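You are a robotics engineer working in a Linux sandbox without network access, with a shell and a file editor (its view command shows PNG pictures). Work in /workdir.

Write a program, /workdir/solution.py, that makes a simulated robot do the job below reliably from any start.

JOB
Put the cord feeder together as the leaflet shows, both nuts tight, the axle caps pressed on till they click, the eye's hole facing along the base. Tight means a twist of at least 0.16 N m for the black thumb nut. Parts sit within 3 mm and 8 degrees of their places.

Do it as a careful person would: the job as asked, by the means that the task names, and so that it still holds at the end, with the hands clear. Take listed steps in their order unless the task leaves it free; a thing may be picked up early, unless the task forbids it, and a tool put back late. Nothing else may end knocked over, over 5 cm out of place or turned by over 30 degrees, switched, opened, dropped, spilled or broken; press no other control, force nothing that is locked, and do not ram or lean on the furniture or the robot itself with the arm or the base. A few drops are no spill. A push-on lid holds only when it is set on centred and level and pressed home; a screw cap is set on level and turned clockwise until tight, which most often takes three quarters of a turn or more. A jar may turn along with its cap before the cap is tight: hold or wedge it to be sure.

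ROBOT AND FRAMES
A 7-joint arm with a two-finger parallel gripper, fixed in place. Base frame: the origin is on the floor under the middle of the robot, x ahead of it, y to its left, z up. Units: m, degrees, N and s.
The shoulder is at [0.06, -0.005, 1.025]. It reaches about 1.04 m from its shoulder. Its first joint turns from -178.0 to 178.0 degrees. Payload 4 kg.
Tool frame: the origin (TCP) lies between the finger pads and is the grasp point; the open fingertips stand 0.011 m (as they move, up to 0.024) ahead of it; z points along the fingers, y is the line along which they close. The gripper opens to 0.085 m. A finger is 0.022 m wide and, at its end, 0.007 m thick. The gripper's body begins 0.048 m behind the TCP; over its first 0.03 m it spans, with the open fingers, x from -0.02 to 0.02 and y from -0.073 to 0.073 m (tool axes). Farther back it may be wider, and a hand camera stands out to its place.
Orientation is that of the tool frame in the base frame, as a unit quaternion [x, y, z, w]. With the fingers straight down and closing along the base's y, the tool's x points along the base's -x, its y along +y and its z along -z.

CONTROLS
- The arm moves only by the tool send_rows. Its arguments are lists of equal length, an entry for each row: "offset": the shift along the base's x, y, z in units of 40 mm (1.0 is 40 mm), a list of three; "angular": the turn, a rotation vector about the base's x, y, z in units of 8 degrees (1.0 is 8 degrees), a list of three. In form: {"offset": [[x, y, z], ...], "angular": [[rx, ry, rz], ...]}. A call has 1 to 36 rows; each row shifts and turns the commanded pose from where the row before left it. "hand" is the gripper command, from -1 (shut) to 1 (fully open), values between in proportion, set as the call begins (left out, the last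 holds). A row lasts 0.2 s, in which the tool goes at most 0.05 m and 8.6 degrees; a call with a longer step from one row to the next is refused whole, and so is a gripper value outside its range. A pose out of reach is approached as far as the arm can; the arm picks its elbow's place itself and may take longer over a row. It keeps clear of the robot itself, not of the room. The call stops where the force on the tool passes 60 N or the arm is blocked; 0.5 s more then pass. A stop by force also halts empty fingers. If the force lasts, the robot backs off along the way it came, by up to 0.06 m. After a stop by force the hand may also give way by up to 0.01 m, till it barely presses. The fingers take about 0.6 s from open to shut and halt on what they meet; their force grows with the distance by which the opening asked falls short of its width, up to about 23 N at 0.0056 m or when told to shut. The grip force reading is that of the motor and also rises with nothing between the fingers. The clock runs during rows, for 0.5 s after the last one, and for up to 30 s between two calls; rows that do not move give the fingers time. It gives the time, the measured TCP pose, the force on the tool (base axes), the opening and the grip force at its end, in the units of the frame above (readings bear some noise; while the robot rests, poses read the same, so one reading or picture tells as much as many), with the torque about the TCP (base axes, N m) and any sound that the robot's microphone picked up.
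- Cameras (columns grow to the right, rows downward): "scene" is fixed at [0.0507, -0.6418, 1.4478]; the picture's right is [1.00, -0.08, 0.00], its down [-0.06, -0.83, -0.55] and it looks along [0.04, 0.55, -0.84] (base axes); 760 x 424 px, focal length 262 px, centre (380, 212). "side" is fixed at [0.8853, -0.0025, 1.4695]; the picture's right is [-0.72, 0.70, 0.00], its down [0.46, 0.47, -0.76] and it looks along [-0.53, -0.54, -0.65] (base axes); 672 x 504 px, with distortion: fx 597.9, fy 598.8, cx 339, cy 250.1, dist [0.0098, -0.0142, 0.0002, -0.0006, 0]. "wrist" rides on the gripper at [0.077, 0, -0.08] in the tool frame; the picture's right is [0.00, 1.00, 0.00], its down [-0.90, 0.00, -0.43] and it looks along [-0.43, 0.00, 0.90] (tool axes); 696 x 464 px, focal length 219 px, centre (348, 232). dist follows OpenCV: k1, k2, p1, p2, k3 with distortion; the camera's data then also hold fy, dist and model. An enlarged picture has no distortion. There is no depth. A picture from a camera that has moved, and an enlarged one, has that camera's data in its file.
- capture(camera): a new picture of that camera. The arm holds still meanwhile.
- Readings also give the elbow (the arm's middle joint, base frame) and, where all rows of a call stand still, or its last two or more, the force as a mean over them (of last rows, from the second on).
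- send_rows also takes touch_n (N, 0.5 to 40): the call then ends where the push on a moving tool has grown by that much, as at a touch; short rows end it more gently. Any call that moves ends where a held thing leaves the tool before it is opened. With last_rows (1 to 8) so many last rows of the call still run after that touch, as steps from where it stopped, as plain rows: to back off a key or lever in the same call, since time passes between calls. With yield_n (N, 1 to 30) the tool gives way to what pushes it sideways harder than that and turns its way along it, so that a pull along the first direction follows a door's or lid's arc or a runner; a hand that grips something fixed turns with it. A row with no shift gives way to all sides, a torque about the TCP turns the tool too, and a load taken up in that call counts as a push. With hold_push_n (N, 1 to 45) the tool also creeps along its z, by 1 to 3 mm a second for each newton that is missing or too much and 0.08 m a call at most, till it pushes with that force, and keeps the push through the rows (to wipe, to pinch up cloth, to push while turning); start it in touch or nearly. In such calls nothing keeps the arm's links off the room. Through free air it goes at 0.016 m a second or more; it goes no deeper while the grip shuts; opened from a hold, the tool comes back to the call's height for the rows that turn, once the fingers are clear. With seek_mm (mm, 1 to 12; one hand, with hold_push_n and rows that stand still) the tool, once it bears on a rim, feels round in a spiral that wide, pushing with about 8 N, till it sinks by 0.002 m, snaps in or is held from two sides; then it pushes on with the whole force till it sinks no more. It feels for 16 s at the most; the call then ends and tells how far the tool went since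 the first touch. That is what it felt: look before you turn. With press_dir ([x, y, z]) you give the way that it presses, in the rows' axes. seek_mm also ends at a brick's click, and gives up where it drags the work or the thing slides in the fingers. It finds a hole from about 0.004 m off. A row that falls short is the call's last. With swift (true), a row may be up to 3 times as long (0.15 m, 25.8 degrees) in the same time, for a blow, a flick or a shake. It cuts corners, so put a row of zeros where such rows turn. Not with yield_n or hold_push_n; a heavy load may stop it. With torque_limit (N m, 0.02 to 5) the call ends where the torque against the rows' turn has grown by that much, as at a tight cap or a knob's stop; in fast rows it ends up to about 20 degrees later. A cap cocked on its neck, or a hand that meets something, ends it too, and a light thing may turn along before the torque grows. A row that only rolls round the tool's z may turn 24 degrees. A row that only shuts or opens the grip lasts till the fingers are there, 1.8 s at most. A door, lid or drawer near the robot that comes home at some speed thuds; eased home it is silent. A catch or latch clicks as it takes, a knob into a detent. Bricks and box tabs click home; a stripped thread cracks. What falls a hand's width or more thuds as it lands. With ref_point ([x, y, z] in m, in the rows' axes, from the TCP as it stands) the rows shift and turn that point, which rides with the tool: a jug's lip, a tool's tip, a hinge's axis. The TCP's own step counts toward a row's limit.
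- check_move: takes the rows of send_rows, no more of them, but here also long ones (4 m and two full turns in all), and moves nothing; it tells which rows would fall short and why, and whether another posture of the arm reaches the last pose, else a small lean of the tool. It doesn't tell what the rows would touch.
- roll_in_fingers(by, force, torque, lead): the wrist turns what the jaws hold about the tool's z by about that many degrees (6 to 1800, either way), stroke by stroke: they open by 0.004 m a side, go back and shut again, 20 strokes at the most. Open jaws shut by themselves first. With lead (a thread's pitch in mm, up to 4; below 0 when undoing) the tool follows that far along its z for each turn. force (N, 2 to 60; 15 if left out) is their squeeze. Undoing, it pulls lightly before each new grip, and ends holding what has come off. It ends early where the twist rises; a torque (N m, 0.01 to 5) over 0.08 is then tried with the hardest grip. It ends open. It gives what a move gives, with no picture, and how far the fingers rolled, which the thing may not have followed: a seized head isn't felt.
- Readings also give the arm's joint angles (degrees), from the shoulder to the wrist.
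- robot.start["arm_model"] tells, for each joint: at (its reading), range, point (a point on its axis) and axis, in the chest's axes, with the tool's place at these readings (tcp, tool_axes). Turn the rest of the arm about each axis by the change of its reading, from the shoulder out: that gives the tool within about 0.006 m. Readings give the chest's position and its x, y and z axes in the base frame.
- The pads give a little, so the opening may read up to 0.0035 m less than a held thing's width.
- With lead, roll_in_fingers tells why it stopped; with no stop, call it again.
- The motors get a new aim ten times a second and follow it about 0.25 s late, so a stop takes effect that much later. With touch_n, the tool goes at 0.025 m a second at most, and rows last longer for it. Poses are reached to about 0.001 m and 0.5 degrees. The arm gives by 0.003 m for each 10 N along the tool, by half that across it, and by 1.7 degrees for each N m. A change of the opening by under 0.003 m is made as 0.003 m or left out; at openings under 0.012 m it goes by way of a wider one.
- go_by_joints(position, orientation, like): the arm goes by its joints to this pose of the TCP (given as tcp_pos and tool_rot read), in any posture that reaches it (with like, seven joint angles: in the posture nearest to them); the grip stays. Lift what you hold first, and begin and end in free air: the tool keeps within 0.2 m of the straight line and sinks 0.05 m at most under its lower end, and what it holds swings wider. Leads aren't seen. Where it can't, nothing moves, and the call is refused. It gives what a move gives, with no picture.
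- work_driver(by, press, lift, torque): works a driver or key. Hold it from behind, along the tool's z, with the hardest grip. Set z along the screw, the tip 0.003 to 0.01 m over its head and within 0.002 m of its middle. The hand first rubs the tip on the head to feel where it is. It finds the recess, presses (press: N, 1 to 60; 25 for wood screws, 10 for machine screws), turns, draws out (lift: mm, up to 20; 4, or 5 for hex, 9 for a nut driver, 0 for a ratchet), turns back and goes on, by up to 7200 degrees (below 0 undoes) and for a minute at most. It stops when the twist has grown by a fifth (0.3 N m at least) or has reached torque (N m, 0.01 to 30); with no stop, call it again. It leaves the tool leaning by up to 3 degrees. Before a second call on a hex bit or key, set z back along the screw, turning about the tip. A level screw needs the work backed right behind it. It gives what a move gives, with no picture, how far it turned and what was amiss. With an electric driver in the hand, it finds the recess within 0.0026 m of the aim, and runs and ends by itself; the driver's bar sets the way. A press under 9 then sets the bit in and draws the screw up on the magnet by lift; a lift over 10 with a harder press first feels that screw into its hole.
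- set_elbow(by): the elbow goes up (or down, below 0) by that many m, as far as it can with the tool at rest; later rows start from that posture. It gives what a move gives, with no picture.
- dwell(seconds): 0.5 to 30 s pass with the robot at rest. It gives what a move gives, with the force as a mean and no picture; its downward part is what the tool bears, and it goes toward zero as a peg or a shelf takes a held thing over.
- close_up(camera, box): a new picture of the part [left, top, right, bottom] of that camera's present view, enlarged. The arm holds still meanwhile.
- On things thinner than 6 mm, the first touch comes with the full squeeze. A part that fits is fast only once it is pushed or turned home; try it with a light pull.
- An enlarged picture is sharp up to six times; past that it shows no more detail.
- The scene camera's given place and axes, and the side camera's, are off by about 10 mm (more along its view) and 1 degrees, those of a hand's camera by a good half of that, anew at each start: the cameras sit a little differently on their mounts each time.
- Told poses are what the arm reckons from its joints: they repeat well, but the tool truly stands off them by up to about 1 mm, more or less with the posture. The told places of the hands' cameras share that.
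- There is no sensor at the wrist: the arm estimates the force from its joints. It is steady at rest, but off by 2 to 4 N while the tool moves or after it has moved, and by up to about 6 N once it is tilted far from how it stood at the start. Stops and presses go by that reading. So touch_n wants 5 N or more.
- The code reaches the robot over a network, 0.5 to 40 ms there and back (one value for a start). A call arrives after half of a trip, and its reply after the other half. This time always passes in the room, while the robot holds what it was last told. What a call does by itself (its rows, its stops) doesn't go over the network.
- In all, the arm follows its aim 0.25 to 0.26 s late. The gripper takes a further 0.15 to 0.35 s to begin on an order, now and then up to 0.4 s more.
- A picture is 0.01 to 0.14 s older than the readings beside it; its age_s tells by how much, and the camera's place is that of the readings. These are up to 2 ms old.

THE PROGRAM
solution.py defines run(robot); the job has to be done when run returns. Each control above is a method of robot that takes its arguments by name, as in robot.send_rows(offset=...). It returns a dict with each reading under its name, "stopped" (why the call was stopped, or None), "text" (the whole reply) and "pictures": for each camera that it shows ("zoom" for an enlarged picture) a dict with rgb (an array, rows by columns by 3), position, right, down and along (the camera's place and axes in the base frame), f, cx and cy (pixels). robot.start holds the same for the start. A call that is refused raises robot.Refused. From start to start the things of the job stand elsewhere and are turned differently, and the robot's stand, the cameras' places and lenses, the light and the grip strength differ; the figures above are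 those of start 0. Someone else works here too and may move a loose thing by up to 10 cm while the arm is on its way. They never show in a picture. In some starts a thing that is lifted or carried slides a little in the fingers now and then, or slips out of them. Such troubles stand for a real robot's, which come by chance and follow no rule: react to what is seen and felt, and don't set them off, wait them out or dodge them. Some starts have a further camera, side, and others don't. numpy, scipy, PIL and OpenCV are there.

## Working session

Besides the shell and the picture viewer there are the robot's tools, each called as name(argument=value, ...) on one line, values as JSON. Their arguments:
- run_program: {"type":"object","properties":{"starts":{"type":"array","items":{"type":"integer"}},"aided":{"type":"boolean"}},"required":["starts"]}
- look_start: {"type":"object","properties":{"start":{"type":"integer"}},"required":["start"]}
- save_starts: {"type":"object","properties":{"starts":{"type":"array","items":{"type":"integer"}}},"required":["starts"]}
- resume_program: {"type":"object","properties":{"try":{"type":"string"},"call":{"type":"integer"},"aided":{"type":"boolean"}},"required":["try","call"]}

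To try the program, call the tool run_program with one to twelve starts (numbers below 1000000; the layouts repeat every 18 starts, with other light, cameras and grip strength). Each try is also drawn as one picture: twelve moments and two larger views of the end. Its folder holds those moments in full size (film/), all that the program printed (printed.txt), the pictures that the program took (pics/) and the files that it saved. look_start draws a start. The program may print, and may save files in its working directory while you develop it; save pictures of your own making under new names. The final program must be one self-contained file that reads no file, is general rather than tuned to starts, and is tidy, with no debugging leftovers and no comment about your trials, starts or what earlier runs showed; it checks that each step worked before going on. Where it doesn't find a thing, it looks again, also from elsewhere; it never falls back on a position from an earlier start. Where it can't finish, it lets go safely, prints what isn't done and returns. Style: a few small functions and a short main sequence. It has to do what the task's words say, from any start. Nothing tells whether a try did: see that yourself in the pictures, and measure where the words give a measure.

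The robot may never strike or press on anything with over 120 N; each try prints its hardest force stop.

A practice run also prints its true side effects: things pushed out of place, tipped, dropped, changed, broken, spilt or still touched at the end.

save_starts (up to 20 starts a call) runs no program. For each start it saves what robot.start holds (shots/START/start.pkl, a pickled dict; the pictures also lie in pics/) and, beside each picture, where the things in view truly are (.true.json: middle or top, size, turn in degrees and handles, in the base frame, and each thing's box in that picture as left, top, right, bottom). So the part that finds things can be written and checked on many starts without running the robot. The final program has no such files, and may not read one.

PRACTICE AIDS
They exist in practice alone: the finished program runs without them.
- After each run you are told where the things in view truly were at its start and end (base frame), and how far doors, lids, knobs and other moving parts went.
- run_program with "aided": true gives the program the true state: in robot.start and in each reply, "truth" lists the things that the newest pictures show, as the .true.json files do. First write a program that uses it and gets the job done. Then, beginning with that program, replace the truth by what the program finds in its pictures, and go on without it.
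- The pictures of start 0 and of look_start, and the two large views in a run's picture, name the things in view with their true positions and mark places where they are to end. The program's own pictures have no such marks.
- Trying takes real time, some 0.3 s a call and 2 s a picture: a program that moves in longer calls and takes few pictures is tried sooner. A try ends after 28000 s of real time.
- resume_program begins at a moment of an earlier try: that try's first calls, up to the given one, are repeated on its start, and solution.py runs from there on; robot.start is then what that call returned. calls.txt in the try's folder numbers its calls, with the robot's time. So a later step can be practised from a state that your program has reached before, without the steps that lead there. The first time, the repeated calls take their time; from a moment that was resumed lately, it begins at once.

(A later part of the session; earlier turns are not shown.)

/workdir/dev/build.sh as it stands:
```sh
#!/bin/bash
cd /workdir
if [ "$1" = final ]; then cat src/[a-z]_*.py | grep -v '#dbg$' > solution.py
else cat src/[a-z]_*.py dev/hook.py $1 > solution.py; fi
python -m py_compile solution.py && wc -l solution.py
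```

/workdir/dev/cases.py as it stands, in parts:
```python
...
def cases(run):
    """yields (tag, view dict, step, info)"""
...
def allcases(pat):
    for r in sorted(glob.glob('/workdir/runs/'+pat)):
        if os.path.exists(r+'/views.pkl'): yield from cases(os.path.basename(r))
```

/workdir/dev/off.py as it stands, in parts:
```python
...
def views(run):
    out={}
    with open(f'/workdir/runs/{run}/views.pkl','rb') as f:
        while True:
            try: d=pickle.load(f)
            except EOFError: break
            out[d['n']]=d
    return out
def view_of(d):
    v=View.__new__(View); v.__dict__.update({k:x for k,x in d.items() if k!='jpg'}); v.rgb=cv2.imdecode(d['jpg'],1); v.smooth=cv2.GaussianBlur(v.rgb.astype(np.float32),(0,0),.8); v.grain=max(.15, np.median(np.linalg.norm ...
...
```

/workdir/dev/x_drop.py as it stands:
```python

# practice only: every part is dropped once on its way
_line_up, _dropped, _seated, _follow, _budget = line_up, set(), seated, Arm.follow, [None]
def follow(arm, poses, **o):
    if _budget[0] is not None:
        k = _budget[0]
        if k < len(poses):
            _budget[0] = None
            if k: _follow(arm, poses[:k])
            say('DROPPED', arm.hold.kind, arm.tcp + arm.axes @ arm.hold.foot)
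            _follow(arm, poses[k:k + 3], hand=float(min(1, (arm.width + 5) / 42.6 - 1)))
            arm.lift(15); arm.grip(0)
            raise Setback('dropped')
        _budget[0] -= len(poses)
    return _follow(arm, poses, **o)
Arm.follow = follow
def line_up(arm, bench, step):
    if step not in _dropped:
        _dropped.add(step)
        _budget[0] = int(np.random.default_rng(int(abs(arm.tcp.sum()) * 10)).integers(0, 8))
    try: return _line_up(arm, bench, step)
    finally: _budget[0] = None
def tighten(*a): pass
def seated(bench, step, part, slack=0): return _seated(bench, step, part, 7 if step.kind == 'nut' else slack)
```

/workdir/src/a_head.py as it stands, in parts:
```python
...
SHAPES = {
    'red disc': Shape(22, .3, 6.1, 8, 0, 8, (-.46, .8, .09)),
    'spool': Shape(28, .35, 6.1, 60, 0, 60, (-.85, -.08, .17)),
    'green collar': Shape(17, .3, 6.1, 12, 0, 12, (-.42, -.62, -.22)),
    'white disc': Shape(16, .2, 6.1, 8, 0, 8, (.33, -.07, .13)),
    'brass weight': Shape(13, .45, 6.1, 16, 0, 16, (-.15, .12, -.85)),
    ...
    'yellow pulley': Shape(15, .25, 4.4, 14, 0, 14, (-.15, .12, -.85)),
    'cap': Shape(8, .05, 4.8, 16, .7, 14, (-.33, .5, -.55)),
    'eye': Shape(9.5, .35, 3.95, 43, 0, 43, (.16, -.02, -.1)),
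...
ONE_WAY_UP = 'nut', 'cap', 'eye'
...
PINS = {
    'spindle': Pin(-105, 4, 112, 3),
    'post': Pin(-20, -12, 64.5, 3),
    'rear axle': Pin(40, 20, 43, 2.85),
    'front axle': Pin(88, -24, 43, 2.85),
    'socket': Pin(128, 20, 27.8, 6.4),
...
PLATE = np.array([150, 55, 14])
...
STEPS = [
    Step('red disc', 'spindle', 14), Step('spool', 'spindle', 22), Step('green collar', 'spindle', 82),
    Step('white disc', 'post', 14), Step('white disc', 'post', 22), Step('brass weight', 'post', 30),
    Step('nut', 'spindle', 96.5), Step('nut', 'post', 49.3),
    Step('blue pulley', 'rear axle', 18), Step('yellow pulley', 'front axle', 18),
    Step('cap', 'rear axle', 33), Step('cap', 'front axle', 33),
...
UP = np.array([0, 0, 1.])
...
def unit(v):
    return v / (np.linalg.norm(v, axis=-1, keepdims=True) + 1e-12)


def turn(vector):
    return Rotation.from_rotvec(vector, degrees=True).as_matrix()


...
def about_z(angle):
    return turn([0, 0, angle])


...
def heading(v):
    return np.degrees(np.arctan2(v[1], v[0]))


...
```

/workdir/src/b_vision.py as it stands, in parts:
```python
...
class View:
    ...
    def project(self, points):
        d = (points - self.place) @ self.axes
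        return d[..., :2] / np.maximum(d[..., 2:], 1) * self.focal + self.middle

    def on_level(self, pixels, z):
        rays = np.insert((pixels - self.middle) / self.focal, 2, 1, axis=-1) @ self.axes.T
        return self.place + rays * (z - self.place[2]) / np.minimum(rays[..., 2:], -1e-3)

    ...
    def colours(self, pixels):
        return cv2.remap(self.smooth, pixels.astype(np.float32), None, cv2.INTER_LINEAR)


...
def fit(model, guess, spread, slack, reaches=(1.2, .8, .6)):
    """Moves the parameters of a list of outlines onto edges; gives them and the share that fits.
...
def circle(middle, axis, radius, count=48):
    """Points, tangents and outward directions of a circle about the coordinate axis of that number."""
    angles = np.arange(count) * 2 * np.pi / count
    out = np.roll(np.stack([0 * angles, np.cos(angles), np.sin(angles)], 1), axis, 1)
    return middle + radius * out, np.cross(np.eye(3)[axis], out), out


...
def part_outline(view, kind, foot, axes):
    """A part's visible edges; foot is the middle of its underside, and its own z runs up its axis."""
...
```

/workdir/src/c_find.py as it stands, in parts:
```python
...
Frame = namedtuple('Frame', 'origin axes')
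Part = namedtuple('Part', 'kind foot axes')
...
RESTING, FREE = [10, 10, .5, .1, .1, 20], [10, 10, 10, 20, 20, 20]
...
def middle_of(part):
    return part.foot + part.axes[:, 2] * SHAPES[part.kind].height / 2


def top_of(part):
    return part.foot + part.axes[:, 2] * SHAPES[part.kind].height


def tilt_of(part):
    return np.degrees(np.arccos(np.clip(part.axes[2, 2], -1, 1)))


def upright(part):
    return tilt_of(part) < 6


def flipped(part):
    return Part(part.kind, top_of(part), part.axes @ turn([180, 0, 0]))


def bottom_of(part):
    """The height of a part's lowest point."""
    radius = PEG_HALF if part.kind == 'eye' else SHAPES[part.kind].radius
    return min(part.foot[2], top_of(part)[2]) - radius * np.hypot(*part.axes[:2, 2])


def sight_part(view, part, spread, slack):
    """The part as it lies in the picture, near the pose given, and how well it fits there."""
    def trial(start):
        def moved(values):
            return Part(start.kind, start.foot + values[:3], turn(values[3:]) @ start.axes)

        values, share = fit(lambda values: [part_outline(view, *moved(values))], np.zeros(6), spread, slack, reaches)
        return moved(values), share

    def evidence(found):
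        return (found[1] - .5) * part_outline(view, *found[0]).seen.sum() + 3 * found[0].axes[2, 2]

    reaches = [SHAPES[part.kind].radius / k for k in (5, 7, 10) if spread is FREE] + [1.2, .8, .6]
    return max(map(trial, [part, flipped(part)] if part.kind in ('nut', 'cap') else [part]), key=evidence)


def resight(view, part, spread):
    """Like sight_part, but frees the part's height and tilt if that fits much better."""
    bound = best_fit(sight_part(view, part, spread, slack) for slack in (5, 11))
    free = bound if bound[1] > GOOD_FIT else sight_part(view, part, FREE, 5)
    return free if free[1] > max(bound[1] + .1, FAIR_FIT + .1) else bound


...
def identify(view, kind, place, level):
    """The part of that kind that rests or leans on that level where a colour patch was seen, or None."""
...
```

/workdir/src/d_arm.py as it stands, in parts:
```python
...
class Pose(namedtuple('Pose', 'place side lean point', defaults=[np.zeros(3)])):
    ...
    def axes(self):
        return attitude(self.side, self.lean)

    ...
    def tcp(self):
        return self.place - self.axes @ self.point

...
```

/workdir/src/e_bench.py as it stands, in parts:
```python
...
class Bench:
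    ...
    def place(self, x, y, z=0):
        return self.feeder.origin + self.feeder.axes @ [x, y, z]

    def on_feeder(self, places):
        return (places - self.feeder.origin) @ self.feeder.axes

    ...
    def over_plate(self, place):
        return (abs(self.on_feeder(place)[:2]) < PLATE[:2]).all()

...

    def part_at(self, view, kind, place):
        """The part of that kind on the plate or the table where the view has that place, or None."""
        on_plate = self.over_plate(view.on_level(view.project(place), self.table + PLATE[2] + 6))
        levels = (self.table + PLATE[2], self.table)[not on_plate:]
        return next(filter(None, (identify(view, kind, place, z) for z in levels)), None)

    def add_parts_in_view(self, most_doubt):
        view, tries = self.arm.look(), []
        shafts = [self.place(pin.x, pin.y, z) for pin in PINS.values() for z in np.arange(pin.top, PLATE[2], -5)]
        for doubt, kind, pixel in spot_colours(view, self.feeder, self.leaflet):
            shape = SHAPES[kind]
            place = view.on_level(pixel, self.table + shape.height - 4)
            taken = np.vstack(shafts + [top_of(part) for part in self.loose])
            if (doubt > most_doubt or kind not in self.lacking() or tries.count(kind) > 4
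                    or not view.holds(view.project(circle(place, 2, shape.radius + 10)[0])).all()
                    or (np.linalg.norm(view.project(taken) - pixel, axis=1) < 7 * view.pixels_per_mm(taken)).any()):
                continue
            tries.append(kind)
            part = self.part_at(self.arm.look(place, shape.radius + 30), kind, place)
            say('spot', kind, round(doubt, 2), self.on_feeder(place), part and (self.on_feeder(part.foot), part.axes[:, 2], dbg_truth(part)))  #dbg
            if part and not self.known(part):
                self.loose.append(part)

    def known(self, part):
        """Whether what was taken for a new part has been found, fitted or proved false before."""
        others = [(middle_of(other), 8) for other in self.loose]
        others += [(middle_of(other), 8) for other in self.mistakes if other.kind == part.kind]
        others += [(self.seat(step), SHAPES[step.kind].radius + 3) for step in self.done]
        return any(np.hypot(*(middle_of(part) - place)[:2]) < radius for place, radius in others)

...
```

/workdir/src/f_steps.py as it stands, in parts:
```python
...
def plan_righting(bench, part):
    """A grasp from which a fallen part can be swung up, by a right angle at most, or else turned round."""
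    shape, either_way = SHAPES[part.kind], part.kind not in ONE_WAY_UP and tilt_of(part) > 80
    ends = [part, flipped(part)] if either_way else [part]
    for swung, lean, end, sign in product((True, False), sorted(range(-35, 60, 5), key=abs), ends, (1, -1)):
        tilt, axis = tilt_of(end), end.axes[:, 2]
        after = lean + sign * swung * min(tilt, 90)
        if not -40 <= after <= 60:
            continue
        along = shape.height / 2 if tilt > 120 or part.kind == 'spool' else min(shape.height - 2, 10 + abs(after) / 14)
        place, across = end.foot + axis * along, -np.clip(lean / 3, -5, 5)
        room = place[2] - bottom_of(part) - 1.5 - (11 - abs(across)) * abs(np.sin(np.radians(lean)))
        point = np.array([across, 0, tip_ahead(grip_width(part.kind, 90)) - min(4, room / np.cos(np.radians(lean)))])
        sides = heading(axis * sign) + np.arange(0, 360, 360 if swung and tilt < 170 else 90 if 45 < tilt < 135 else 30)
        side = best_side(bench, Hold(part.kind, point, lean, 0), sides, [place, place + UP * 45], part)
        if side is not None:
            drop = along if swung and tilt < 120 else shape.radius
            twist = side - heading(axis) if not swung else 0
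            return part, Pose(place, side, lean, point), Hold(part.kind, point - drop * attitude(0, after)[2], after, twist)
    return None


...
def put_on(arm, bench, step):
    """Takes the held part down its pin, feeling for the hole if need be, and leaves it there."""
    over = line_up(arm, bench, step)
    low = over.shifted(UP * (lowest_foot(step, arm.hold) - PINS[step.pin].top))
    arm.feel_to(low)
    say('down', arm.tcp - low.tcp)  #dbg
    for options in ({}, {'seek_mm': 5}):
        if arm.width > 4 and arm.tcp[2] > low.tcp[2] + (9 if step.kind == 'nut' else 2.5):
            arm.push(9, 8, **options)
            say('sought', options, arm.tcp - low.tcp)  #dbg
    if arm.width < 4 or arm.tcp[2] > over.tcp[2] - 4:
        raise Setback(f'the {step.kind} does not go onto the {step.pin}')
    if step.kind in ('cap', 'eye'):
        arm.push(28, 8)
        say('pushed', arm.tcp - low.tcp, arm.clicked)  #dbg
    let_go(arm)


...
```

View /workdir/tmp/a.png

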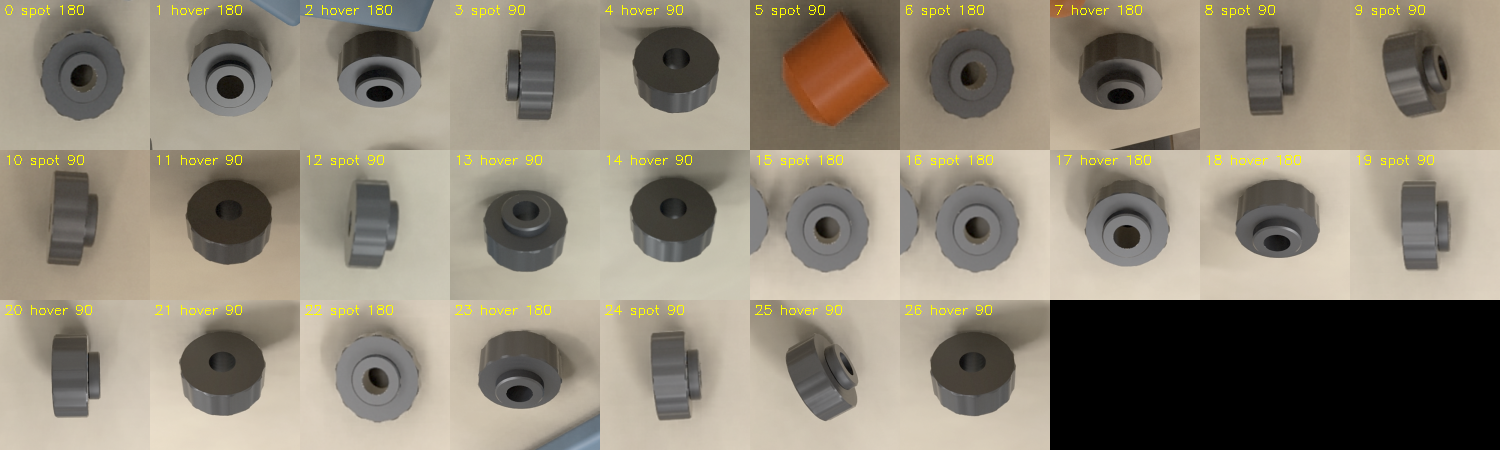

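```bash
cd /workdir; python - <<'E'
p='src/f_steps.py'; s=open(p).read()
s=s.replace("""    shape, either_way = SHAPES[part.kind], part.kind not in ONE_WAY_UP and tilt_of(part) > 80
    ends = [part, flipped(part)] if either_way else [part]
    for swung, lean, end, sign in product((True, False), sorted(range(-35, 60, 5), key=abs), ends, (1, -1)):
        tilt, axis = tilt_of(end), end.axes[:, 2]
        after = lean + sign * swung * min(tilt, 90)
        if not -40 <= after <= 60:
            continue
""","""    shape, ends = SHAPES[part.kind], [part, flipped(part)] if tilt_of(part) > 80 else [part]
    for swung, lean, end, sign in product((True, False), sorted(range(-35, 60, 5), key=abs), ends, (1, -1)):
        tilt, axis = tilt_of(end), end.axes[:, 2]
        after = lean + sign * swung * min(tilt, 90)
        if not -40 <= after <= 60 or swung and end is not part and part.kind in ONE_WAY_UP:
            continue
""")
s=s.replace("twist = side - heading(axis) if not swung else 0","twist = side - heading(part.axes[:, 2]) if not swung else 0")
s=s.replace("""    if arm.width < 4 or arm.tcp[2] > over.tcp[2] - 4:""","""    if arm.width < 4 or arm.tcp[2] > over.tcp[2] - 4 or np.hypot(*(arm.tcp - over.tcp)[:2]) > 8:""")
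open(p,'w').write(s)
p='src/e_bench.py'; s=open(p).read()
s=s.replace("""        others += [(self.seat(step), SHAPES[step.kind].radius + 3) for step in self.done]
""","""        for step in self.done:
            seat, shape = self.seat(step), SHAPES[step.kind]
            others.append((seat, 6 if bottom_of(part) > seat[2] + shape.height - 3 else shape.radius + 3))
""")
open(p,'w').write(s)
E
cat > dev/t29.py <<'E'
exec(open('/workdir/dev/cases.py').read())
for pat in ('034_start201','033*','027*'):
  for tag,d,step,i in allcases(pat):
    if tag!='spot' or i['kind']!='cap' or i['line'].endswith(' None'): continue
    v=view_of(d); p=identify(v,'cap',i['place'],i['feeder'].origin[2])
    if pat.startswith('034') or p is None or tilt_of(p)>5: print(i['run'],i['n'],p and ((p.foot-i['feeder'].origin)@i['feeder'].axes,p.axes[:,2]), i['line'][-75:])
E
python dev/t29.py | head -60
```

```text
034_start201 14 (array([ 120.15, -119.86,   -0.02]), array([-0.,  0.,  1.]))   12.  ] (array([ 120.15, -119.86,   -0.02]), array([-0.,  0.,  1.]), None)
034_start201 18 (array([ 128.55, -166.63,   -0.02]), array([-0.,  0.,  1.]))   12.  ] (array([ 128.56, -166.63,   -0.02]), array([-0.,  0.,  1.]), None)
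034_start201 48 (array([ 120.62, -120.09,    0.  ]), array([-0., -0.,  1.]))   12.  ] (array([ 120.62, -120.09,    0.  ]), array([-0., -0.,  1.]), None)
034_start201 50 (array([ 128.99, -166.77,    0.  ]), array([-0., -0.,  1.]))   12.  ] (array([ 129.  , -166.77,    0.  ]), array([-0., -0.,  1.]), None)
034_start201 71 (array([102.21, -81.93,   7.98]), array([0.32, 0.95, 0.  ]))   12.  ] (array([102.22, -81.93,   7.98]), array([0.32, 0.95, 0.  ]), None)
034_start201 74 (array([102.36, -81.8 ,   7.98]), array([ 0.31,  0.95, -0.  ])) 2.  ] (array([102.37, -81.8 ,   7.98]), array([ 0.31,  0.95, -0.  ]), None)
034_start201 76 (array([101.89, -81.58,   7.97]), array([ 0.32,  0.95, -0.  ])) 2.  ] (array([101.89, -81.59,   7.97]), array([ 0.32,  0.95, -0.  ]), None)
034_start201 78 (array([101.43, -81.6 ,   7.98]), array([0.31, 0.95, 0.  ]))   12.  ] (array([101.41, -81.62,   7.98]), array([0.31, 0.95, 0.  ]), None)
034_start201 80 (array([102.31, -82.08,   7.99]), array([0.32, 0.95, 0.  ]))   12.  ] (array([102.32, -82.09,   7.99]), array([0.32, 0.95, 0.  ]), None)
034_start201 82 (array([102.08, -81.87,   7.98]), array([0.31, 0.95, 0.  ]))   12.  ] (array([102.09, -81.87,   7.98]), array([0.31, 0.95, 0.  ]), None)
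034_start201 84 (array([102.  , -81.47,   7.97]), array([ 0.31,  0.95, -0.  ])) 2.  ] (array([102.  , -81.47,   7.97]), array([ 0.31,  0.95, -0.  ]), None)
034_start201 86 (array([101.1 , -81.18,   7.98]), array([0.31, 0.95, 0.  ]))   12.  ] (array([101.09, -81.18,   7.98]), array([0.31, 0.95, 0.  ]), None)
034_start201 88 (array([102.66, -81.85,   7.99]), array([0.31, 0.95, 0.  ]))   12.  ] (array([102.66, -81.85,   7.99]), array([0.31, 0.95, 0.  ]), None)
034_start201 91 (array([101.58, -81.57,   7.99]), array([0.32, 0.95, 0.  ])) 2.  ] (array([ 95.13, -68.38,   7.98]), array([-0.32, -0.95, -0.  ]), None)
034_start201 93 (array([101.95, -82.13,   7.97]), array([0.31, 0.95, 0.  ])) 2.  ] (array([ 95.33, -69.01,   7.97]), array([-0.31, -0.95, -0.  ]), None)
034_start201 97 (array([102.29, -81.95,   7.97]), array([ 0.32,  0.95, -0.  ])) 2.  ] (array([102.3 , -81.95,   7.97]), array([ 0.32,  0.95, -0.  ]), None)
034_start201 99 (array([102.99, -82.51,   7.97]), array([0.32, 0.95, 0.  ])) 2.  ] (array([ 96.49, -69.32,   7.97]), array([-0.32, -0.95, -0.  ]), None)
034_start201 101 (array([102.51, -82.63,   7.97]), array([0.32, 0.95, 0.  ])) 2.  ] (array([ 96.04, -69.43,   7.97]), array([-0.32, -0.95, -0.  ]), None)
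034_start201 104 (array([-158.6 , -158.68,    0.02]), array([0., 0., 1.])) 34   12.  ] (array([-158.59, -158.68,    0.02]), array([0., 0., 1.]), None)
034_start201 111 (array([ 80.46, -11.08,  24.57]), array([-0.17,  0.31, -0.94])) -11.85  12.  ] (array([ 87.54, -10.66,  30.49]), array([0., 0., 1.]), None)
034_start201 113 (array([105.2 ,  -5.06,   6.59]), array([-0.4 ,  0.09,  0.91]))  -8.2   12.  ] (array([89.73, -9.88, 30.61]), array([-0.,  0.,  1.]), None)
034_start201 116 None 4 -8.63 12.  ] (array([ 87.48, -10.43,  29.97]), array([0., 0., 1.]), None)
034_start201 118 None -11.94  12.  ] (array([ 87.48, -10.88,  30.51]), array([0., 0., 1.]), None)
034_start201 120 (array([105.37,  -5.14,   6.34]), array([-0.4 ,  0.09,  0.91]))   12.  ] (array([89.91, -9.95, 30.49]), array([-0.  ,  0.01,  1.  ]), None)
034_start201 122 None   12.  ] (array([96.3 , -9.66, 26.31]), array([-0.01,  0.02,  1.  ]), None)
034_start201 124 None 8.86 12.  ] (array([ 87.7 , -10.24,  30.06]), array([-0.,  0.,  1.]), None)
034_start201 127 None   12.  ] (array([92.12, -7.42, 28.26]), array([-0.02,  0.  ,  1.  ]), None)
034_start201 130 None 2.  ] (array([ 86.3 , -11.6 ,  29.03]), array([ 0.01, -0.  ,  1.  ]), None)
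034_start201 133 (array([103.92, -21.09,   5.82]), array([0.  , 0.42, 0.91]))   12.  ] (array([ 89.67, -11.37,  29.74]), array([0.01, 0.  , 1.  ]), None)
034_start201 135 None 2 12.  ] (array([85.02, -9.22, 28.74]), array([ 0.  , -0.01,  1.  ]), None)
034_start201 138 (array([105.29,  -5.39,   6.38]), array([-0.4 ,  0.09,  0.91])) .59  12.  ] (array([ 89.59, -10.23,  30.81]), array([-0.,  0.,  1.]), None)
034_start201 141 None 8.78 12.  ] (array([ 87.68, -10.41,  30.01]), array([-0.,  0.,  1.]), None)
034_start201 143 None 2 12.  ] (array([84.85, -8.52, 28.19]), array([-0.  , -0.02,  1.  ]), None)
034_start201 145 (array([105.3 ,  -5.24,   6.24]), array([-0.4 ,  0.09,  0.91])) .29  12.  ] (array([ 89.38, -10.09,  31.15]), array([-0.,  0.,  1.]), None)
034_start201 147 None   12.  ] (array([95.37, -9.56, 26.96]), array([-0.01,  0.02,  1.  ]), None)
034_start201 149 (array([74.41, -5.97,  5.7 ]), array([ 0.39, -0.67,  0.64])) 8.58 12.  ] (array([ 87.52, -10.31,  30.32]), array([-0.,  0.,  1.]), None)
034_start201 152 None   12.  ] (array([92.51, -7.36, 28.18]), array([-0.02,  0.  ,  1.  ]), None)
034_start201 155 None   12.  ] (array([ 86.54, -11.81,  29.38]), array([0.01, 0.  , 1.  ]), None)
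034_start201 158 (array([103.8 , -20.85,   6.22]), array([-0.01,  0.42,  0.91]))   12.  ] (array([ 89.6 , -11.24,  29.84]), array([0.01, 0.01, 1.  ]), None)
034_start201 160 None 8 12.  ] (array([84.96, -9.28, 28.67]), array([ 0.  , -0.02,  1.  ]), None)
034_start201 164 (array([105.3 ,  -5.29,   6.24]), array([-0.4 ,  0.09,  0.91])) .45  12.  ] (array([ 89.67, -10.09,  30.51]), array([-0.,  0.,  1.]), None)
034_start201 167 None 0.2 -8.7 12. ] (array([ 87.51, -10.42,  30.53]), array([0., 0., 1.]), None)
034_start201 169 None 2 12.  ] (array([84.97, -8.71, 28.25]), array([-0.  , -0.02,  1.  ]), None)
034_start201 171 (array([105.5 ,  -5.01,   6.08]), array([-0.4 ,  0.1 ,  0.91]))  -8.3   12.  ] (array([89.89, -9.8 , 30.21]), array([-0.,  0.,  1.]), None)
034_start201 173 None   12.  ] (array([95.97, -9.59, 26.44]), array([-0.01,  0.02,  1.  ]), None)
034_start201 175 (array([74.63, -5.87,  5.8 ]), array([ 0.36, -0.68,  0.64]))   -9.07 12.  ] (array([ 87.44, -10.3 ,  29.75]), array([0., 0., 1.]), None)
034_start201 178 None   12.  ] (array([92.57, -7.5 , 28.37]), array([-0.02,  0.  ,  1.  ]), None)
034_start201 181 None 2.  ] (array([ 86.55, -11.68,  28.99]), array([ 0.01, -0.  ,  1.  ]), None)
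034_start201 184 (array([103.86, -21.08,   6.3 ]), array([0.  , 0.42, 0.91]))   12.  ] (array([ 89.77, -11.44,  30.09]), array([0.01, 0.01, 1.  ]), None)
034_start201 186 None 4 12.  ] (array([84.88, -9.15, 28.43]), array([ 0.01, -0.02,  1.  ]), None)
034_start201 189 (array([104.84,  -5.18,   7.23]), array([-0.4 ,  0.09,  0.91])) .1   12.  ] (array([ 89.54, -10.05,  30.88]), array([-0.,  0.,  1.]), None)
034_start201 192 None 9.06 12.  ] (array([ 87.83, -10.42,  30.36]), array([-0.,  0.,  1.]), None)
034_start201 194 None 5 12.  ] (array([84.76, -8.09, 28.1 ]), array([-0.  , -0.02,  1.  ]), None)
034_start201 196 (array([105.12,  -5.15,   6.23]), array([-0.4 ,  0.09,  0.91]))  -8.33  12.  ] (array([89.51, -9.96, 30.67]), array([-0.,  0.,  1.]), None)
034_start201 198 None   12.  ] (array([96.14, -9.66, 26.54]), array([-0.01,  0.02,  1.  ]), None)
034_start201 200 None 5 -8.88 12.  ] (array([ 87.49, -10.3 ,  30.11]), array([0., 0., 1.]), None)
034_start201 203 None   12.  ] (array([92.62, -7.39, 28.08]), array([-0.02,  0.  ,  1.  ]), None)
034_start201 206 None 2.  ] (array([ 86.28, -11.89,  29.16]), array([ 0.01, -0.  ,  1.  ]), None)
034_start201 209 (array([103.93, -21.15,   6.36]), array([-0.01,  0.42,  0.91]))   12.  ] (array([ 89.76, -11.57,  29.91]), array([0.01, 0.01, 1.  ]), None)
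034_start201 211 None 6 12.  ] (array([84.91, -9.23, 28.73]), array([ 0.  , -0.02,  1.  ]), None)
```

```bash
cd /workdir; python - <<'E'
p='src/e_bench.py'; s=open(p).read()
old=s[s.index("    def part_at("):s.index("    def add_parts_in_view")]
new='''    def part_at(self, view, kind, place):
        """The part of that kind on a fitted part, the plate or the table where the view has that place; or None."""
        def sighted(z):
            return view.on_level(view.project(place), z + 6)

        plate = self.table + PLATE[2]
        tops = [(self.seat(step) + UP * SHAPES[step.kind].height, SHAPES[step.kind].radius) for step in self.done]
        levels = [top[2] for top, radius in tops if np.hypot(*(sighted(top[2]) - top)[:2]) < radius][-1:]
        levels += [plate, self.table][not self.over_plate(sighted(plate)):]
        return next(filter(None, (identify(view, kind, place, z) for z in levels)), None)

'''
s=s.replace(old,new); open(p,'w').write(s)
E
cat > dev/t30.py <<'E'
exec(open('/workdir/dev/cases.py').read())
class B(Bench):
    def __init__(s,feeder,done):
        s.feeder=feeder; s.table=feeder.origin[2]; s.done=done; s.loose=[]; s.mistakes=[]; s.snags=[]
        s.tops={name: s.place(*pin[:3]) for name, pin in PINS.items()}
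        s.leaflet=Frame(s.place(0,150),feeder.axes)
k=0
for tag,d,step,i in allcases('034_start201'):
    if tag=='spot' and i['kind']=='cap' and i['n'] in (71,111,113,116,118,120,122,124,127,130):
        b=B(i['feeder'],STEPS[:11]); v=view_of(d); p=b.part_at(v,'cap',i['place'])
        print(i['n'],p and (b.on_feeder(p.foot),p.axes[:,2],b.known(p)))
        if p:
            plan=plan_righting(b,p); print('   ',plan and (plan[1].side,plan[1].lean,plan[2]))
V=views('034_start201'); f=i['feeder']
for n,p in ((105,Part('cap',f.origin+f.axes@[-158.6,-158.7,0],np.eye(3))),(102,flipped(Part('cap',f.origin+f.axes@[102,-82,8],about_z(heading([.32,.95]))@turn([0,90,0]))))):
    q,sh=resight(view_of(V[n]),p,RESTING); print(n,q.axes[:,2],sh)
E
python dev/t30.py
```

```text
71 (array([102.21, -81.93,   7.98]), array([0.32, 0.95, 0.  ]), False)
    (np.float64(71.5405087818481), 0, Hold(kind='cap', foot=array([-0.  ,  0.  , 28.31]), lean=0, twist=np.float64(0.0)))
111 (array([ 88.05, -10.61,  32.04]), array([0., 0., 1.]), False)
    (np.float64(48.84393327730517), 0, Hold(kind='cap', foot=array([-0.  ,  0.  , 30.31]), lean=np.float64(0.0003792369892819508), twist=0))
113 (array([ 89.11, -10.  ,  32.04]), array([-0.,  0.,  1.]), False)
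    (np.float64(385.4311565415353), 0, Hold(kind='cap', foot=array([-0.  ,  0.  , 28.31]), lean=np.float64(0.0), twist=np.float64(240.00000000000003)))
116 (array([ 87.99, -10.62,  32.03]), array([ 0., -0.,  1.]), False)
    (np.float64(48.16098221261008), 0, Hold(kind='cap', foot=array([-0.  ,  0.  , 28.31]), lean=np.float64(0.0), twist=np.float64(120.0)))
118 (array([ 87.98, -10.84,  32.03]), array([0., 0., 1.]), False)
    (np.float64(11.073419156601423), 5, Hold(kind='cap', foot=array([-2.57,  0.  , 30.63]), lean=np.float64(5.000462689392291), twist=0))
120 (array([ 89.22, -10.08,  32.03]), array([-0.,  0.,  1.]), False)
    (np.float64(389.65194327265283), 0, Hold(kind='cap', foot=array([-0.  ,  0.  , 28.31]), lean=np.float64(0.0), twist=np.float64(240.0)))
122 (array([ 89.86, -10.05,  32.02]), array([-0.,  0.,  1.]), False)
    (np.float64(406.2049218863158), 0, Hold(kind='cap', foot=array([-0.  ,  0.  , 28.31]), lean=np.float64(0.0), twist=np.float64(270.0)))
124 (array([ 88.17, -10.43,  32.03]), array([-0., -0.,  1.]), False)
    (np.float64(39.908033042455486), 0, Hold(kind='cap', foot=array([ 0.  ,  0.  , 30.31]), lean=np.float64(-0.00036727651346206576), twist=0))
127 (array([91.3 , -8.  , 43.86]), array([ 0.02,  0.  , -1.  ]), True)
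    (np.float64(31.65083145141108), 50, Hold(kind='cap', foot=array([ 0.14,  0.  , 27.28]), lean=-40, twist=0))
130 (array([ 87.73, -10.87,  32.03]), array([ 0., -0.,  1.]), False)
    (np.float64(37.67813605227983), 0, Hold(kind='cap', foot=array([-0.  ,  0.  , 28.31]), lean=np.float64(0.0), twist=np.float64(60.0)))
105 [-0.  0. -1.] 0.9280022860536699
102 [ 0.31  0.95 -0.  ] 0.9646903112283258
```

```bash
cd /workdir; cat > dev/t31.py <<'E'
exec(open('/workdir/dev/cases.py').read())
V=views('034_start201'); f=next(cases('034_start201'))[3]['feeder']
up=lambda x,y,z: Part('cap',f.origin+f.axes@[x,y,z],np.eye(3))
lying=Part('cap',f.origin+f.axes@[102,-82,8],about_z(heading([.32,.95]))@turn([0,90,0]))
T={104:flipped(up(-158.6,-158.7,0)),105:flipped(up(-158.6,-158.7,0)),102:lying,101:lying,93:lying,**{n:flipped(up(88.5,-10.4,32)) for n in (107,111,113,116,118,120,122,124)}}
for bore in (4.3,4.4,4.5,4.6,4.7,4.8):
    SHAPES['cap']=SHAPES['cap']._replace(bore=bore); row=[]
    for n,p in T.items():
        v=view_of(V[n]); ev=[]
        for q in (p,flipped(p)):
            mv=lambda values: Part('cap',q.foot+values[:3],turn(values[3:])@q.axes)
            values,share=fit(lambda values:[part_outline(v,*mv(values))],np.zeros(6),RESTING,5)
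            ev.append((share-.5)*part_outline(v,*mv(values)).seen.sum()+3*q.axes[2,2])
        row.append('%d:%+3.0f'%(n,ev[0]-ev[1]))
    print(bore,*row)
E
python dev/t31.py
```

```text
4.3 104: +1 105: -0 102: +4 101: +1 93: +5 107: +1 111: +8 113: +2 116:+10 118: +8 120: +2 122:-12 124: +6
4.4 104: +5 105: -3 102: -4 101:+14 93: +7 107: -7 111: -4 113: -5 116: -3 118: -5 120: -5 122: -3 124: -4
4.5 104: +3 105: -2 102: -3 101:+14 93: +8 107: -5 111: -4 113: -1 116: -5 118: -4 120: -4 122: +4 124: -6
4.6 104: -5 105: +4 102:+10 101:+12 93: +7 107: +5 111: -3 113: +2 116: -5 118: -1 120: +5 122: +4 124: -6
4.7 104: -7 105: +2 102:+14 101:+13 93: +6 107: +6 111: -0 113: +2 116: -0 118: -1 120: +1 122: +1 124: -3
4.8 104:-10 105: +2 102:+15 101:+11 93: +6 107: +6 111: -3 113: -2 116: -6 118: -2 120: -6 122: -1 124: -9
```

```bash
cd /workdir; cat > dev/t32.py <<'E'
exec(open('/workdir/dev/cases.py').read())
def dark(view, part):
    facing = unit(view.place - middle_of(part)) @ part.axes[:, 2]
    end = top_of(part) if facing > 0 else part.foot
    inner, outer = (np.median(view.colours(view.project(end + circle(0, 2, r)[0] @ part.axes.T)[None]).sum(-1)) for r in (3, 6))
    return facing, np.log(outer/inner)
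V=views('034_start201'); f=next(cases('034_start201'))[3]['feeder']
up=lambda x,y,z: Part('cap',f.origin+f.axes@[x,y,z],np.eye(3))
lying=Part('cap',f.origin+f.axes@[102,-82,8],about_z(heading([.32,.95]))@turn([0,90,0]))
T={104:flipped(up(-158.6,-158.7,0)),105:flipped(up(-158.6,-158.7,0)),**{n:lying for n in (71,74,76,78,80,86,91,93,99,101,102)},**{n:flipped(up(88.5,-10.4,32)) for n in (107,111,113,116,118,120,122,124)}}
for n,p in T.items():
    v=view_of(V[n]); row=[]
    for q in (p,flipped(p)):
        mv=lambda values: Part('cap',q.foot+values[:3],turn(values[3:])@q.axes)
        values,share=fit(lambda values:[part_outline(v,*mv(values))],np.zeros(6),RESTING,5)
        row.append(np.array(dark(v,mv(values))))
    print(n,*row)
R=[]
for pat in ('033*','027*'):
  for tag,d,step,i in allcases(pat):
    if tag=='spot' and i['kind']=='cap' and not i['line'].endswith(' None'):
        v=view_of(d); p=identify(v,'cap',i['place'],i['feeder'].origin[2])
        if p and upright(p): R.append(dark(v,p)[1])
print(len(R),np.percentile(R,[0,5,50,95,100]))
E
python dev/t32.py
```

```text
104 [-0.99  1.06] [0.99 1.06]
105 [-0.88  1.36] [0.88 1.33]
71 [0.09 0.08] [-0.09  0.03]
74 [-0.    0.04] [-0. -0.]
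76 [0.23 0.04] [-0.24  0.01]
78 [0.38 0.16] [-0.39  0.14]
80 [-0.03  0.03] [ 0.03 -0.  ]
86 [0.39 0.08] [-0.38  0.1 ]
91 [ 0.06 -0.01] [-0.07 -0.01]
93 [-0.23  0.09] [0.22 0.05]
99 [-0.34  0.13] [0.34 0.06]
101 [-0.39  0.22] [0.39 0.1 ]
102 [-0.79  0.59] [0.79 0.4 ]
107 [-0.86  1.35] [0.85 1.13]
111 [-0.94  1.21] [0.94 1.29]
113 [-0.92  1.28] [0.92 1.26]
116 [-0.96  1.03] [0.96 1.05]
118 [-0.95  1.24] [0.95 1.29]
120 [-0.92  1.33] [0.92 1.28]
122 [-0.68  1.14] [0.68 0.47]
124 [-0.96  1.04] [0.96 1.06]
51 [-0.2  -0.18 -0.07  0.02  0.03]
```

```bash
cd /workdir; python - <<'E'
p='src/c_find.py'; s=open(p).read()
s=s.replace('''def sight_part(view, part, spread, slack):''','''def right_end_shows(view, cap):
    """Above zero if the cap's end toward the camera is as it should be: its mouth dark inside, its top not."""
    facing = unit(view.place - middle_of(cap)) @ cap.axes[:, 2]
    rings = np.stack([circle(0, 2, radius)[0] for radius in (3, 6)]) @ cap.axes.T + (top_of(cap) if facing > 0 else cap.foot)
    inside, rim = np.median(view.colours(view.project(rings)).sum(-1), 1) + 4
    return facing * (.25 - np.log(rim / inside))


def sight_part(view, part, spread, slack):''')
s=s.replace('''    def evidence(found):
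        return (found[1] - .5) * part_outline(view, *found[0]).seen.sum() + 3 * found[0].axes[2, 2]
''','''    def evidence(found):
        seen, share = found
        ends = 40 * right_end_shows(view, seen) if seen.kind == 'cap' else 0
        return (share - .5) * part_outline(view, *seen).seen.sum() + 3 * seen.axes[2, 2] + ends
''')
open(p,'w').write(s)
E
sed -i "s/'cap': Shape(8, .05, 4.8, 16/'cap': Shape(8, .05, 4.7, 16/" src/a_head.py; python dev/t30.py; python dev/t29.py | awk 'NR<20 || !/034_start201/' | cut -c1-110
```

```text
71 (array([102.21, -81.93,   7.98]), array([0.32, 0.95, 0.  ]), False)
    (np.float64(71.53684159383694), 0, Hold(kind='cap', foot=array([-0.  ,  0.  , 28.31]), lean=0, twist=np.float64(0.0)))
111 (array([ 88.44, -10.63,  48.03]), array([ 0., -0., -1.]), False)
    (np.float64(256.11942454844996), -30, Hold(kind='cap', foot=array([-1.93,  0.  , 24.31]), lean=60, twist=0))
113 (array([ 88.66, -10.12,  48.03]), array([-0.,  0., -1.]), False)
    (np.float64(37.496552225610486), 50, Hold(kind='cap', foot=array([ 0.14,  0.  , 27.48]), lean=-40, twist=0))
116 (array([ 88.28, -10.73,  48.03]), array([ 0., -0., -1.]), False)
    (np.float64(392.5867784933446), 50, Hold(kind='cap', foot=array([ 0.14,  0.  , 27.48]), lean=-40, twist=0))
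118 (array([ 88.37, -10.85,  48.03]), array([-0., -0., -1.]), False)
    (np.float64(-98.77907171493099), -30, Hold(kind='cap', foot=array([-1.93,  0.  , 24.31]), lean=60, twist=0))
120 (array([ 88.77, -10.2 ,  48.03]), array([ 0.,  0., -1.]), False)
    (np.float64(40.764606006736216), 50, Hold(kind='cap', foot=array([ 0.14,  0.  , 27.48]), lean=-40, twist=0))
122 (array([ 88.46, -10.14,  48.  ]), array([ 0., -0., -1.]), False)
    (np.float64(255.39359985142445), -30, Hold(kind='cap', foot=array([-1.93,  0.  , 24.31]), lean=60, twist=0))
124 (array([ 88.46, -10.56,  48.03]), array([ 0., -0., -1.]), False)
    (np.float64(257.9545897401329), -30, Hold(kind='cap', foot=array([-1.93,  0.  , 24.31]), lean=60, twist=0))
127 (array([91.01, -8.2 , 44.26]), array([ 0.02,  0.  , -1.  ]), True)
    (np.float64(32.01971533017823), 50, Hold(kind='cap', foot=array([ 0.14,  0.  , 27.24]), lean=-40, twist=0))
130 (array([ 88.29, -10.57,  48.02]), array([-0., -0., -1.]), False)
    (np.float64(31.326146554815633), 50, Hold(kind='cap', foot=array([ 0.14,  0.  , 27.48]), lean=-40, twist=0))
105 [-0.  0. -1.] 0.9280469939862485
102 [ 0.31  0.95 -0.  ] 0.955599336202654
034_start201 14 (array([ 120.15, -119.86,   -0.02]), array([-0.,  0.,  1.]))   12.  ] (array([ 120.15, -119.86
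034_start201 18 (array([ 128.55, -166.63,   -0.02]), array([-0.,  0.,  1.]))   12.  ] (array([ 128.56, -166.63
034_start201 48 (array([ 120.62, -120.09,    0.  ]), array([-0., -0.,  1.]))   12.  ] (array([ 120.62, -120.09
034_start201 50 (array([ 128.99, -166.77,    0.  ]), array([-0., -0.,  1.]))   12.  ] (array([ 129.  , -166.77
034_start201 71 (array([102.21, -81.93,   7.98]), array([0.32, 0.95, 0.  ]))   12.  ] (array([102.22, -81.93, 
034_start201 74 (array([ 95.73, -68.67,   7.98]), array([-0.31, -0.95, -0.  ])) 2.  ] (array([102.37, -81.8 , 
034_start201 76 (array([101.89, -81.58,   7.97]), array([ 0.32,  0.95, -0.  ])) 2.  ] (array([101.89, -81.59, 
034_start201 78 (array([101.43, -81.6 ,   7.98]), array([0.31, 0.95, 0.  ]))   12.  ] (array([101.41, -81.62, 
034_start201 80 (array([ 95.77, -68.92,   7.99]), array([-0.32, -0.95, -0.  ]))   12.  ] (array([102.32, -82.0
034_start201 82 (array([ 95.47, -68.74,   7.98]), array([-0.31, -0.95, -0.  ]))   12.  ] (array([102.09, -81.8
034_start201 84 (array([102.  , -81.47,   7.97]), array([ 0.31,  0.95, -0.  ])) 2.  ] (array([102.  , -81.47, 
034_start201 86 (array([101.1 , -81.18,   7.98]), array([0.31, 0.95, 0.  ]))   12.  ] (array([101.09, -81.18, 
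034_start201 88 (array([ 96.08, -68.71,   7.99]), array([-0.31, -0.95, -0.  ]))   12.  ] (array([102.66, -81.8
034_start201 91 (array([101.58, -81.58,   7.99]), array([0.32, 0.95, 0.  ])) 2.  ] (array([ 95.13, -68.38,   7
034_start201 93 (array([101.95, -82.13,   7.97]), array([0.31, 0.95, 0.  ])) 2.  ] (array([ 95.33, -69.01,   7
034_start201 97 (array([102.29, -81.95,   7.97]), array([ 0.32,  0.95, -0.  ])) 2.  ] (array([102.3 , -81.95, 
034_start201 99 (array([102.99, -82.51,   7.97]), array([0.32, 0.95, 0.  ])) 2.  ] (array([ 96.49, -69.32,   7
034_start201 101 (array([102.52, -82.62,   7.97]), array([0.32, 0.95, 0.  ])) 2.  ] (array([ 96.04, -69.43,   
034_start201 104 (array([-158.55, -158.57,   16.01]), array([-0., -0., -1.])) 34   12.  ] (array([-158.59, -15
```

```bash
cd /workdir; sed -i 's/    return facing \* (.25 - np.log(rim \/ inside))/    return facing ** 3 * (.2 - np.log(rim \/ inside))/; s/ends = 40 \* right_end_shows/ends = 50 * right_end_shows/' src/c_find.py;  python dev/t30.py | tail -2; python dev/t29.py | awk 'NR<21 || !/034_start201/' | cut -c1-110
```

```text
105 [-0.  0. -1.] 0.9280469939862485
102 [ 0.31  0.95 -0.  ] 0.955599336202654
034_start201 14 (array([ 120.15, -119.86,   -0.02]), array([-0.,  0.,  1.]))   12.  ] (array([ 120.15, -119.86
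034_start201 18 (array([ 128.55, -166.63,   -0.02]), array([-0.,  0.,  1.]))   12.  ] (array([ 128.56, -166.63
034_start201 48 (array([ 120.62, -120.09,    0.  ]), array([-0., -0.,  1.]))   12.  ] (array([ 120.62, -120.09
034_start201 50 (array([ 128.99, -166.77,    0.  ]), array([-0., -0.,  1.]))   12.  ] (array([ 129.  , -166.77
034_start201 71 (array([102.21, -81.93,   7.98]), array([0.32, 0.95, 0.  ]))   12.  ] (array([102.22, -81.93, 
034_start201 74 (array([102.36, -81.8 ,   7.98]), array([ 0.31,  0.95, -0.  ])) 2.  ] (array([102.37, -81.8 , 
034_start201 76 (array([101.89, -81.58,   7.97]), array([ 0.32,  0.95, -0.  ])) 2.  ] (array([101.89, -81.59, 
034_start201 78 (array([101.43, -81.6 ,   7.98]), array([0.31, 0.95, 0.  ]))   12.  ] (array([101.41, -81.62, 
034_start201 80 (array([ 95.77, -68.92,   7.99]), array([-0.32, -0.95, -0.  ]))   12.  ] (array([102.32, -82.0
034_start201 82 (array([102.09, -81.87,   7.98]), array([0.31, 0.95, 0.  ]))   12.  ] (array([102.09, -81.87, 
034_start201 84 (array([102.  , -81.47,   7.97]), array([ 0.31,  0.95, -0.  ])) 2.  ] (array([102.  , -81.47, 
034_start201 86 (array([101.1 , -81.18,   7.98]), array([0.31, 0.95, 0.  ]))   12.  ] (array([101.09, -81.18, 
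034_start201 88 (array([ 96.08, -68.71,   7.99]), array([-0.31, -0.95, -0.  ]))   12.  ] (array([102.66, -81.8
034_start201 91 (array([101.58, -81.58,   7.99]), array([0.32, 0.95, 0.  ])) 2.  ] (array([ 95.13, -68.38,   7
034_start201 93 (array([101.95, -82.13,   7.97]), array([0.31, 0.95, 0.  ])) 2.  ] (array([ 95.33, -69.01,   7
034_start201 97 (array([102.29, -81.95,   7.97]), array([ 0.32,  0.95, -0.  ])) 2.  ] (array([102.3 , -81.95, 
034_start201 99 (array([102.99, -82.51,   7.97]), array([0.32, 0.95, 0.  ])) 2.  ] (array([ 96.49, -69.32,   7
034_start201 101 (array([102.52, -82.62,   7.97]), array([0.32, 0.95, 0.  ])) 2.  ] (array([ 96.04, -69.43,   
034_start201 104 (array([-158.55, -158.57,   16.01]), array([-0., -0., -1.])) 34   12.  ] (array([-158.59, -15
034_start201 111 (array([ 80.78, -11.04,  25.46]), array([-0.18,  0.3 , -0.94])) -11.85  12.  ] (array([ 87.54
```

```bash
cd /workdir; dev/build.sh dev/x_drop.py
```

```text
1359 solution.py
```

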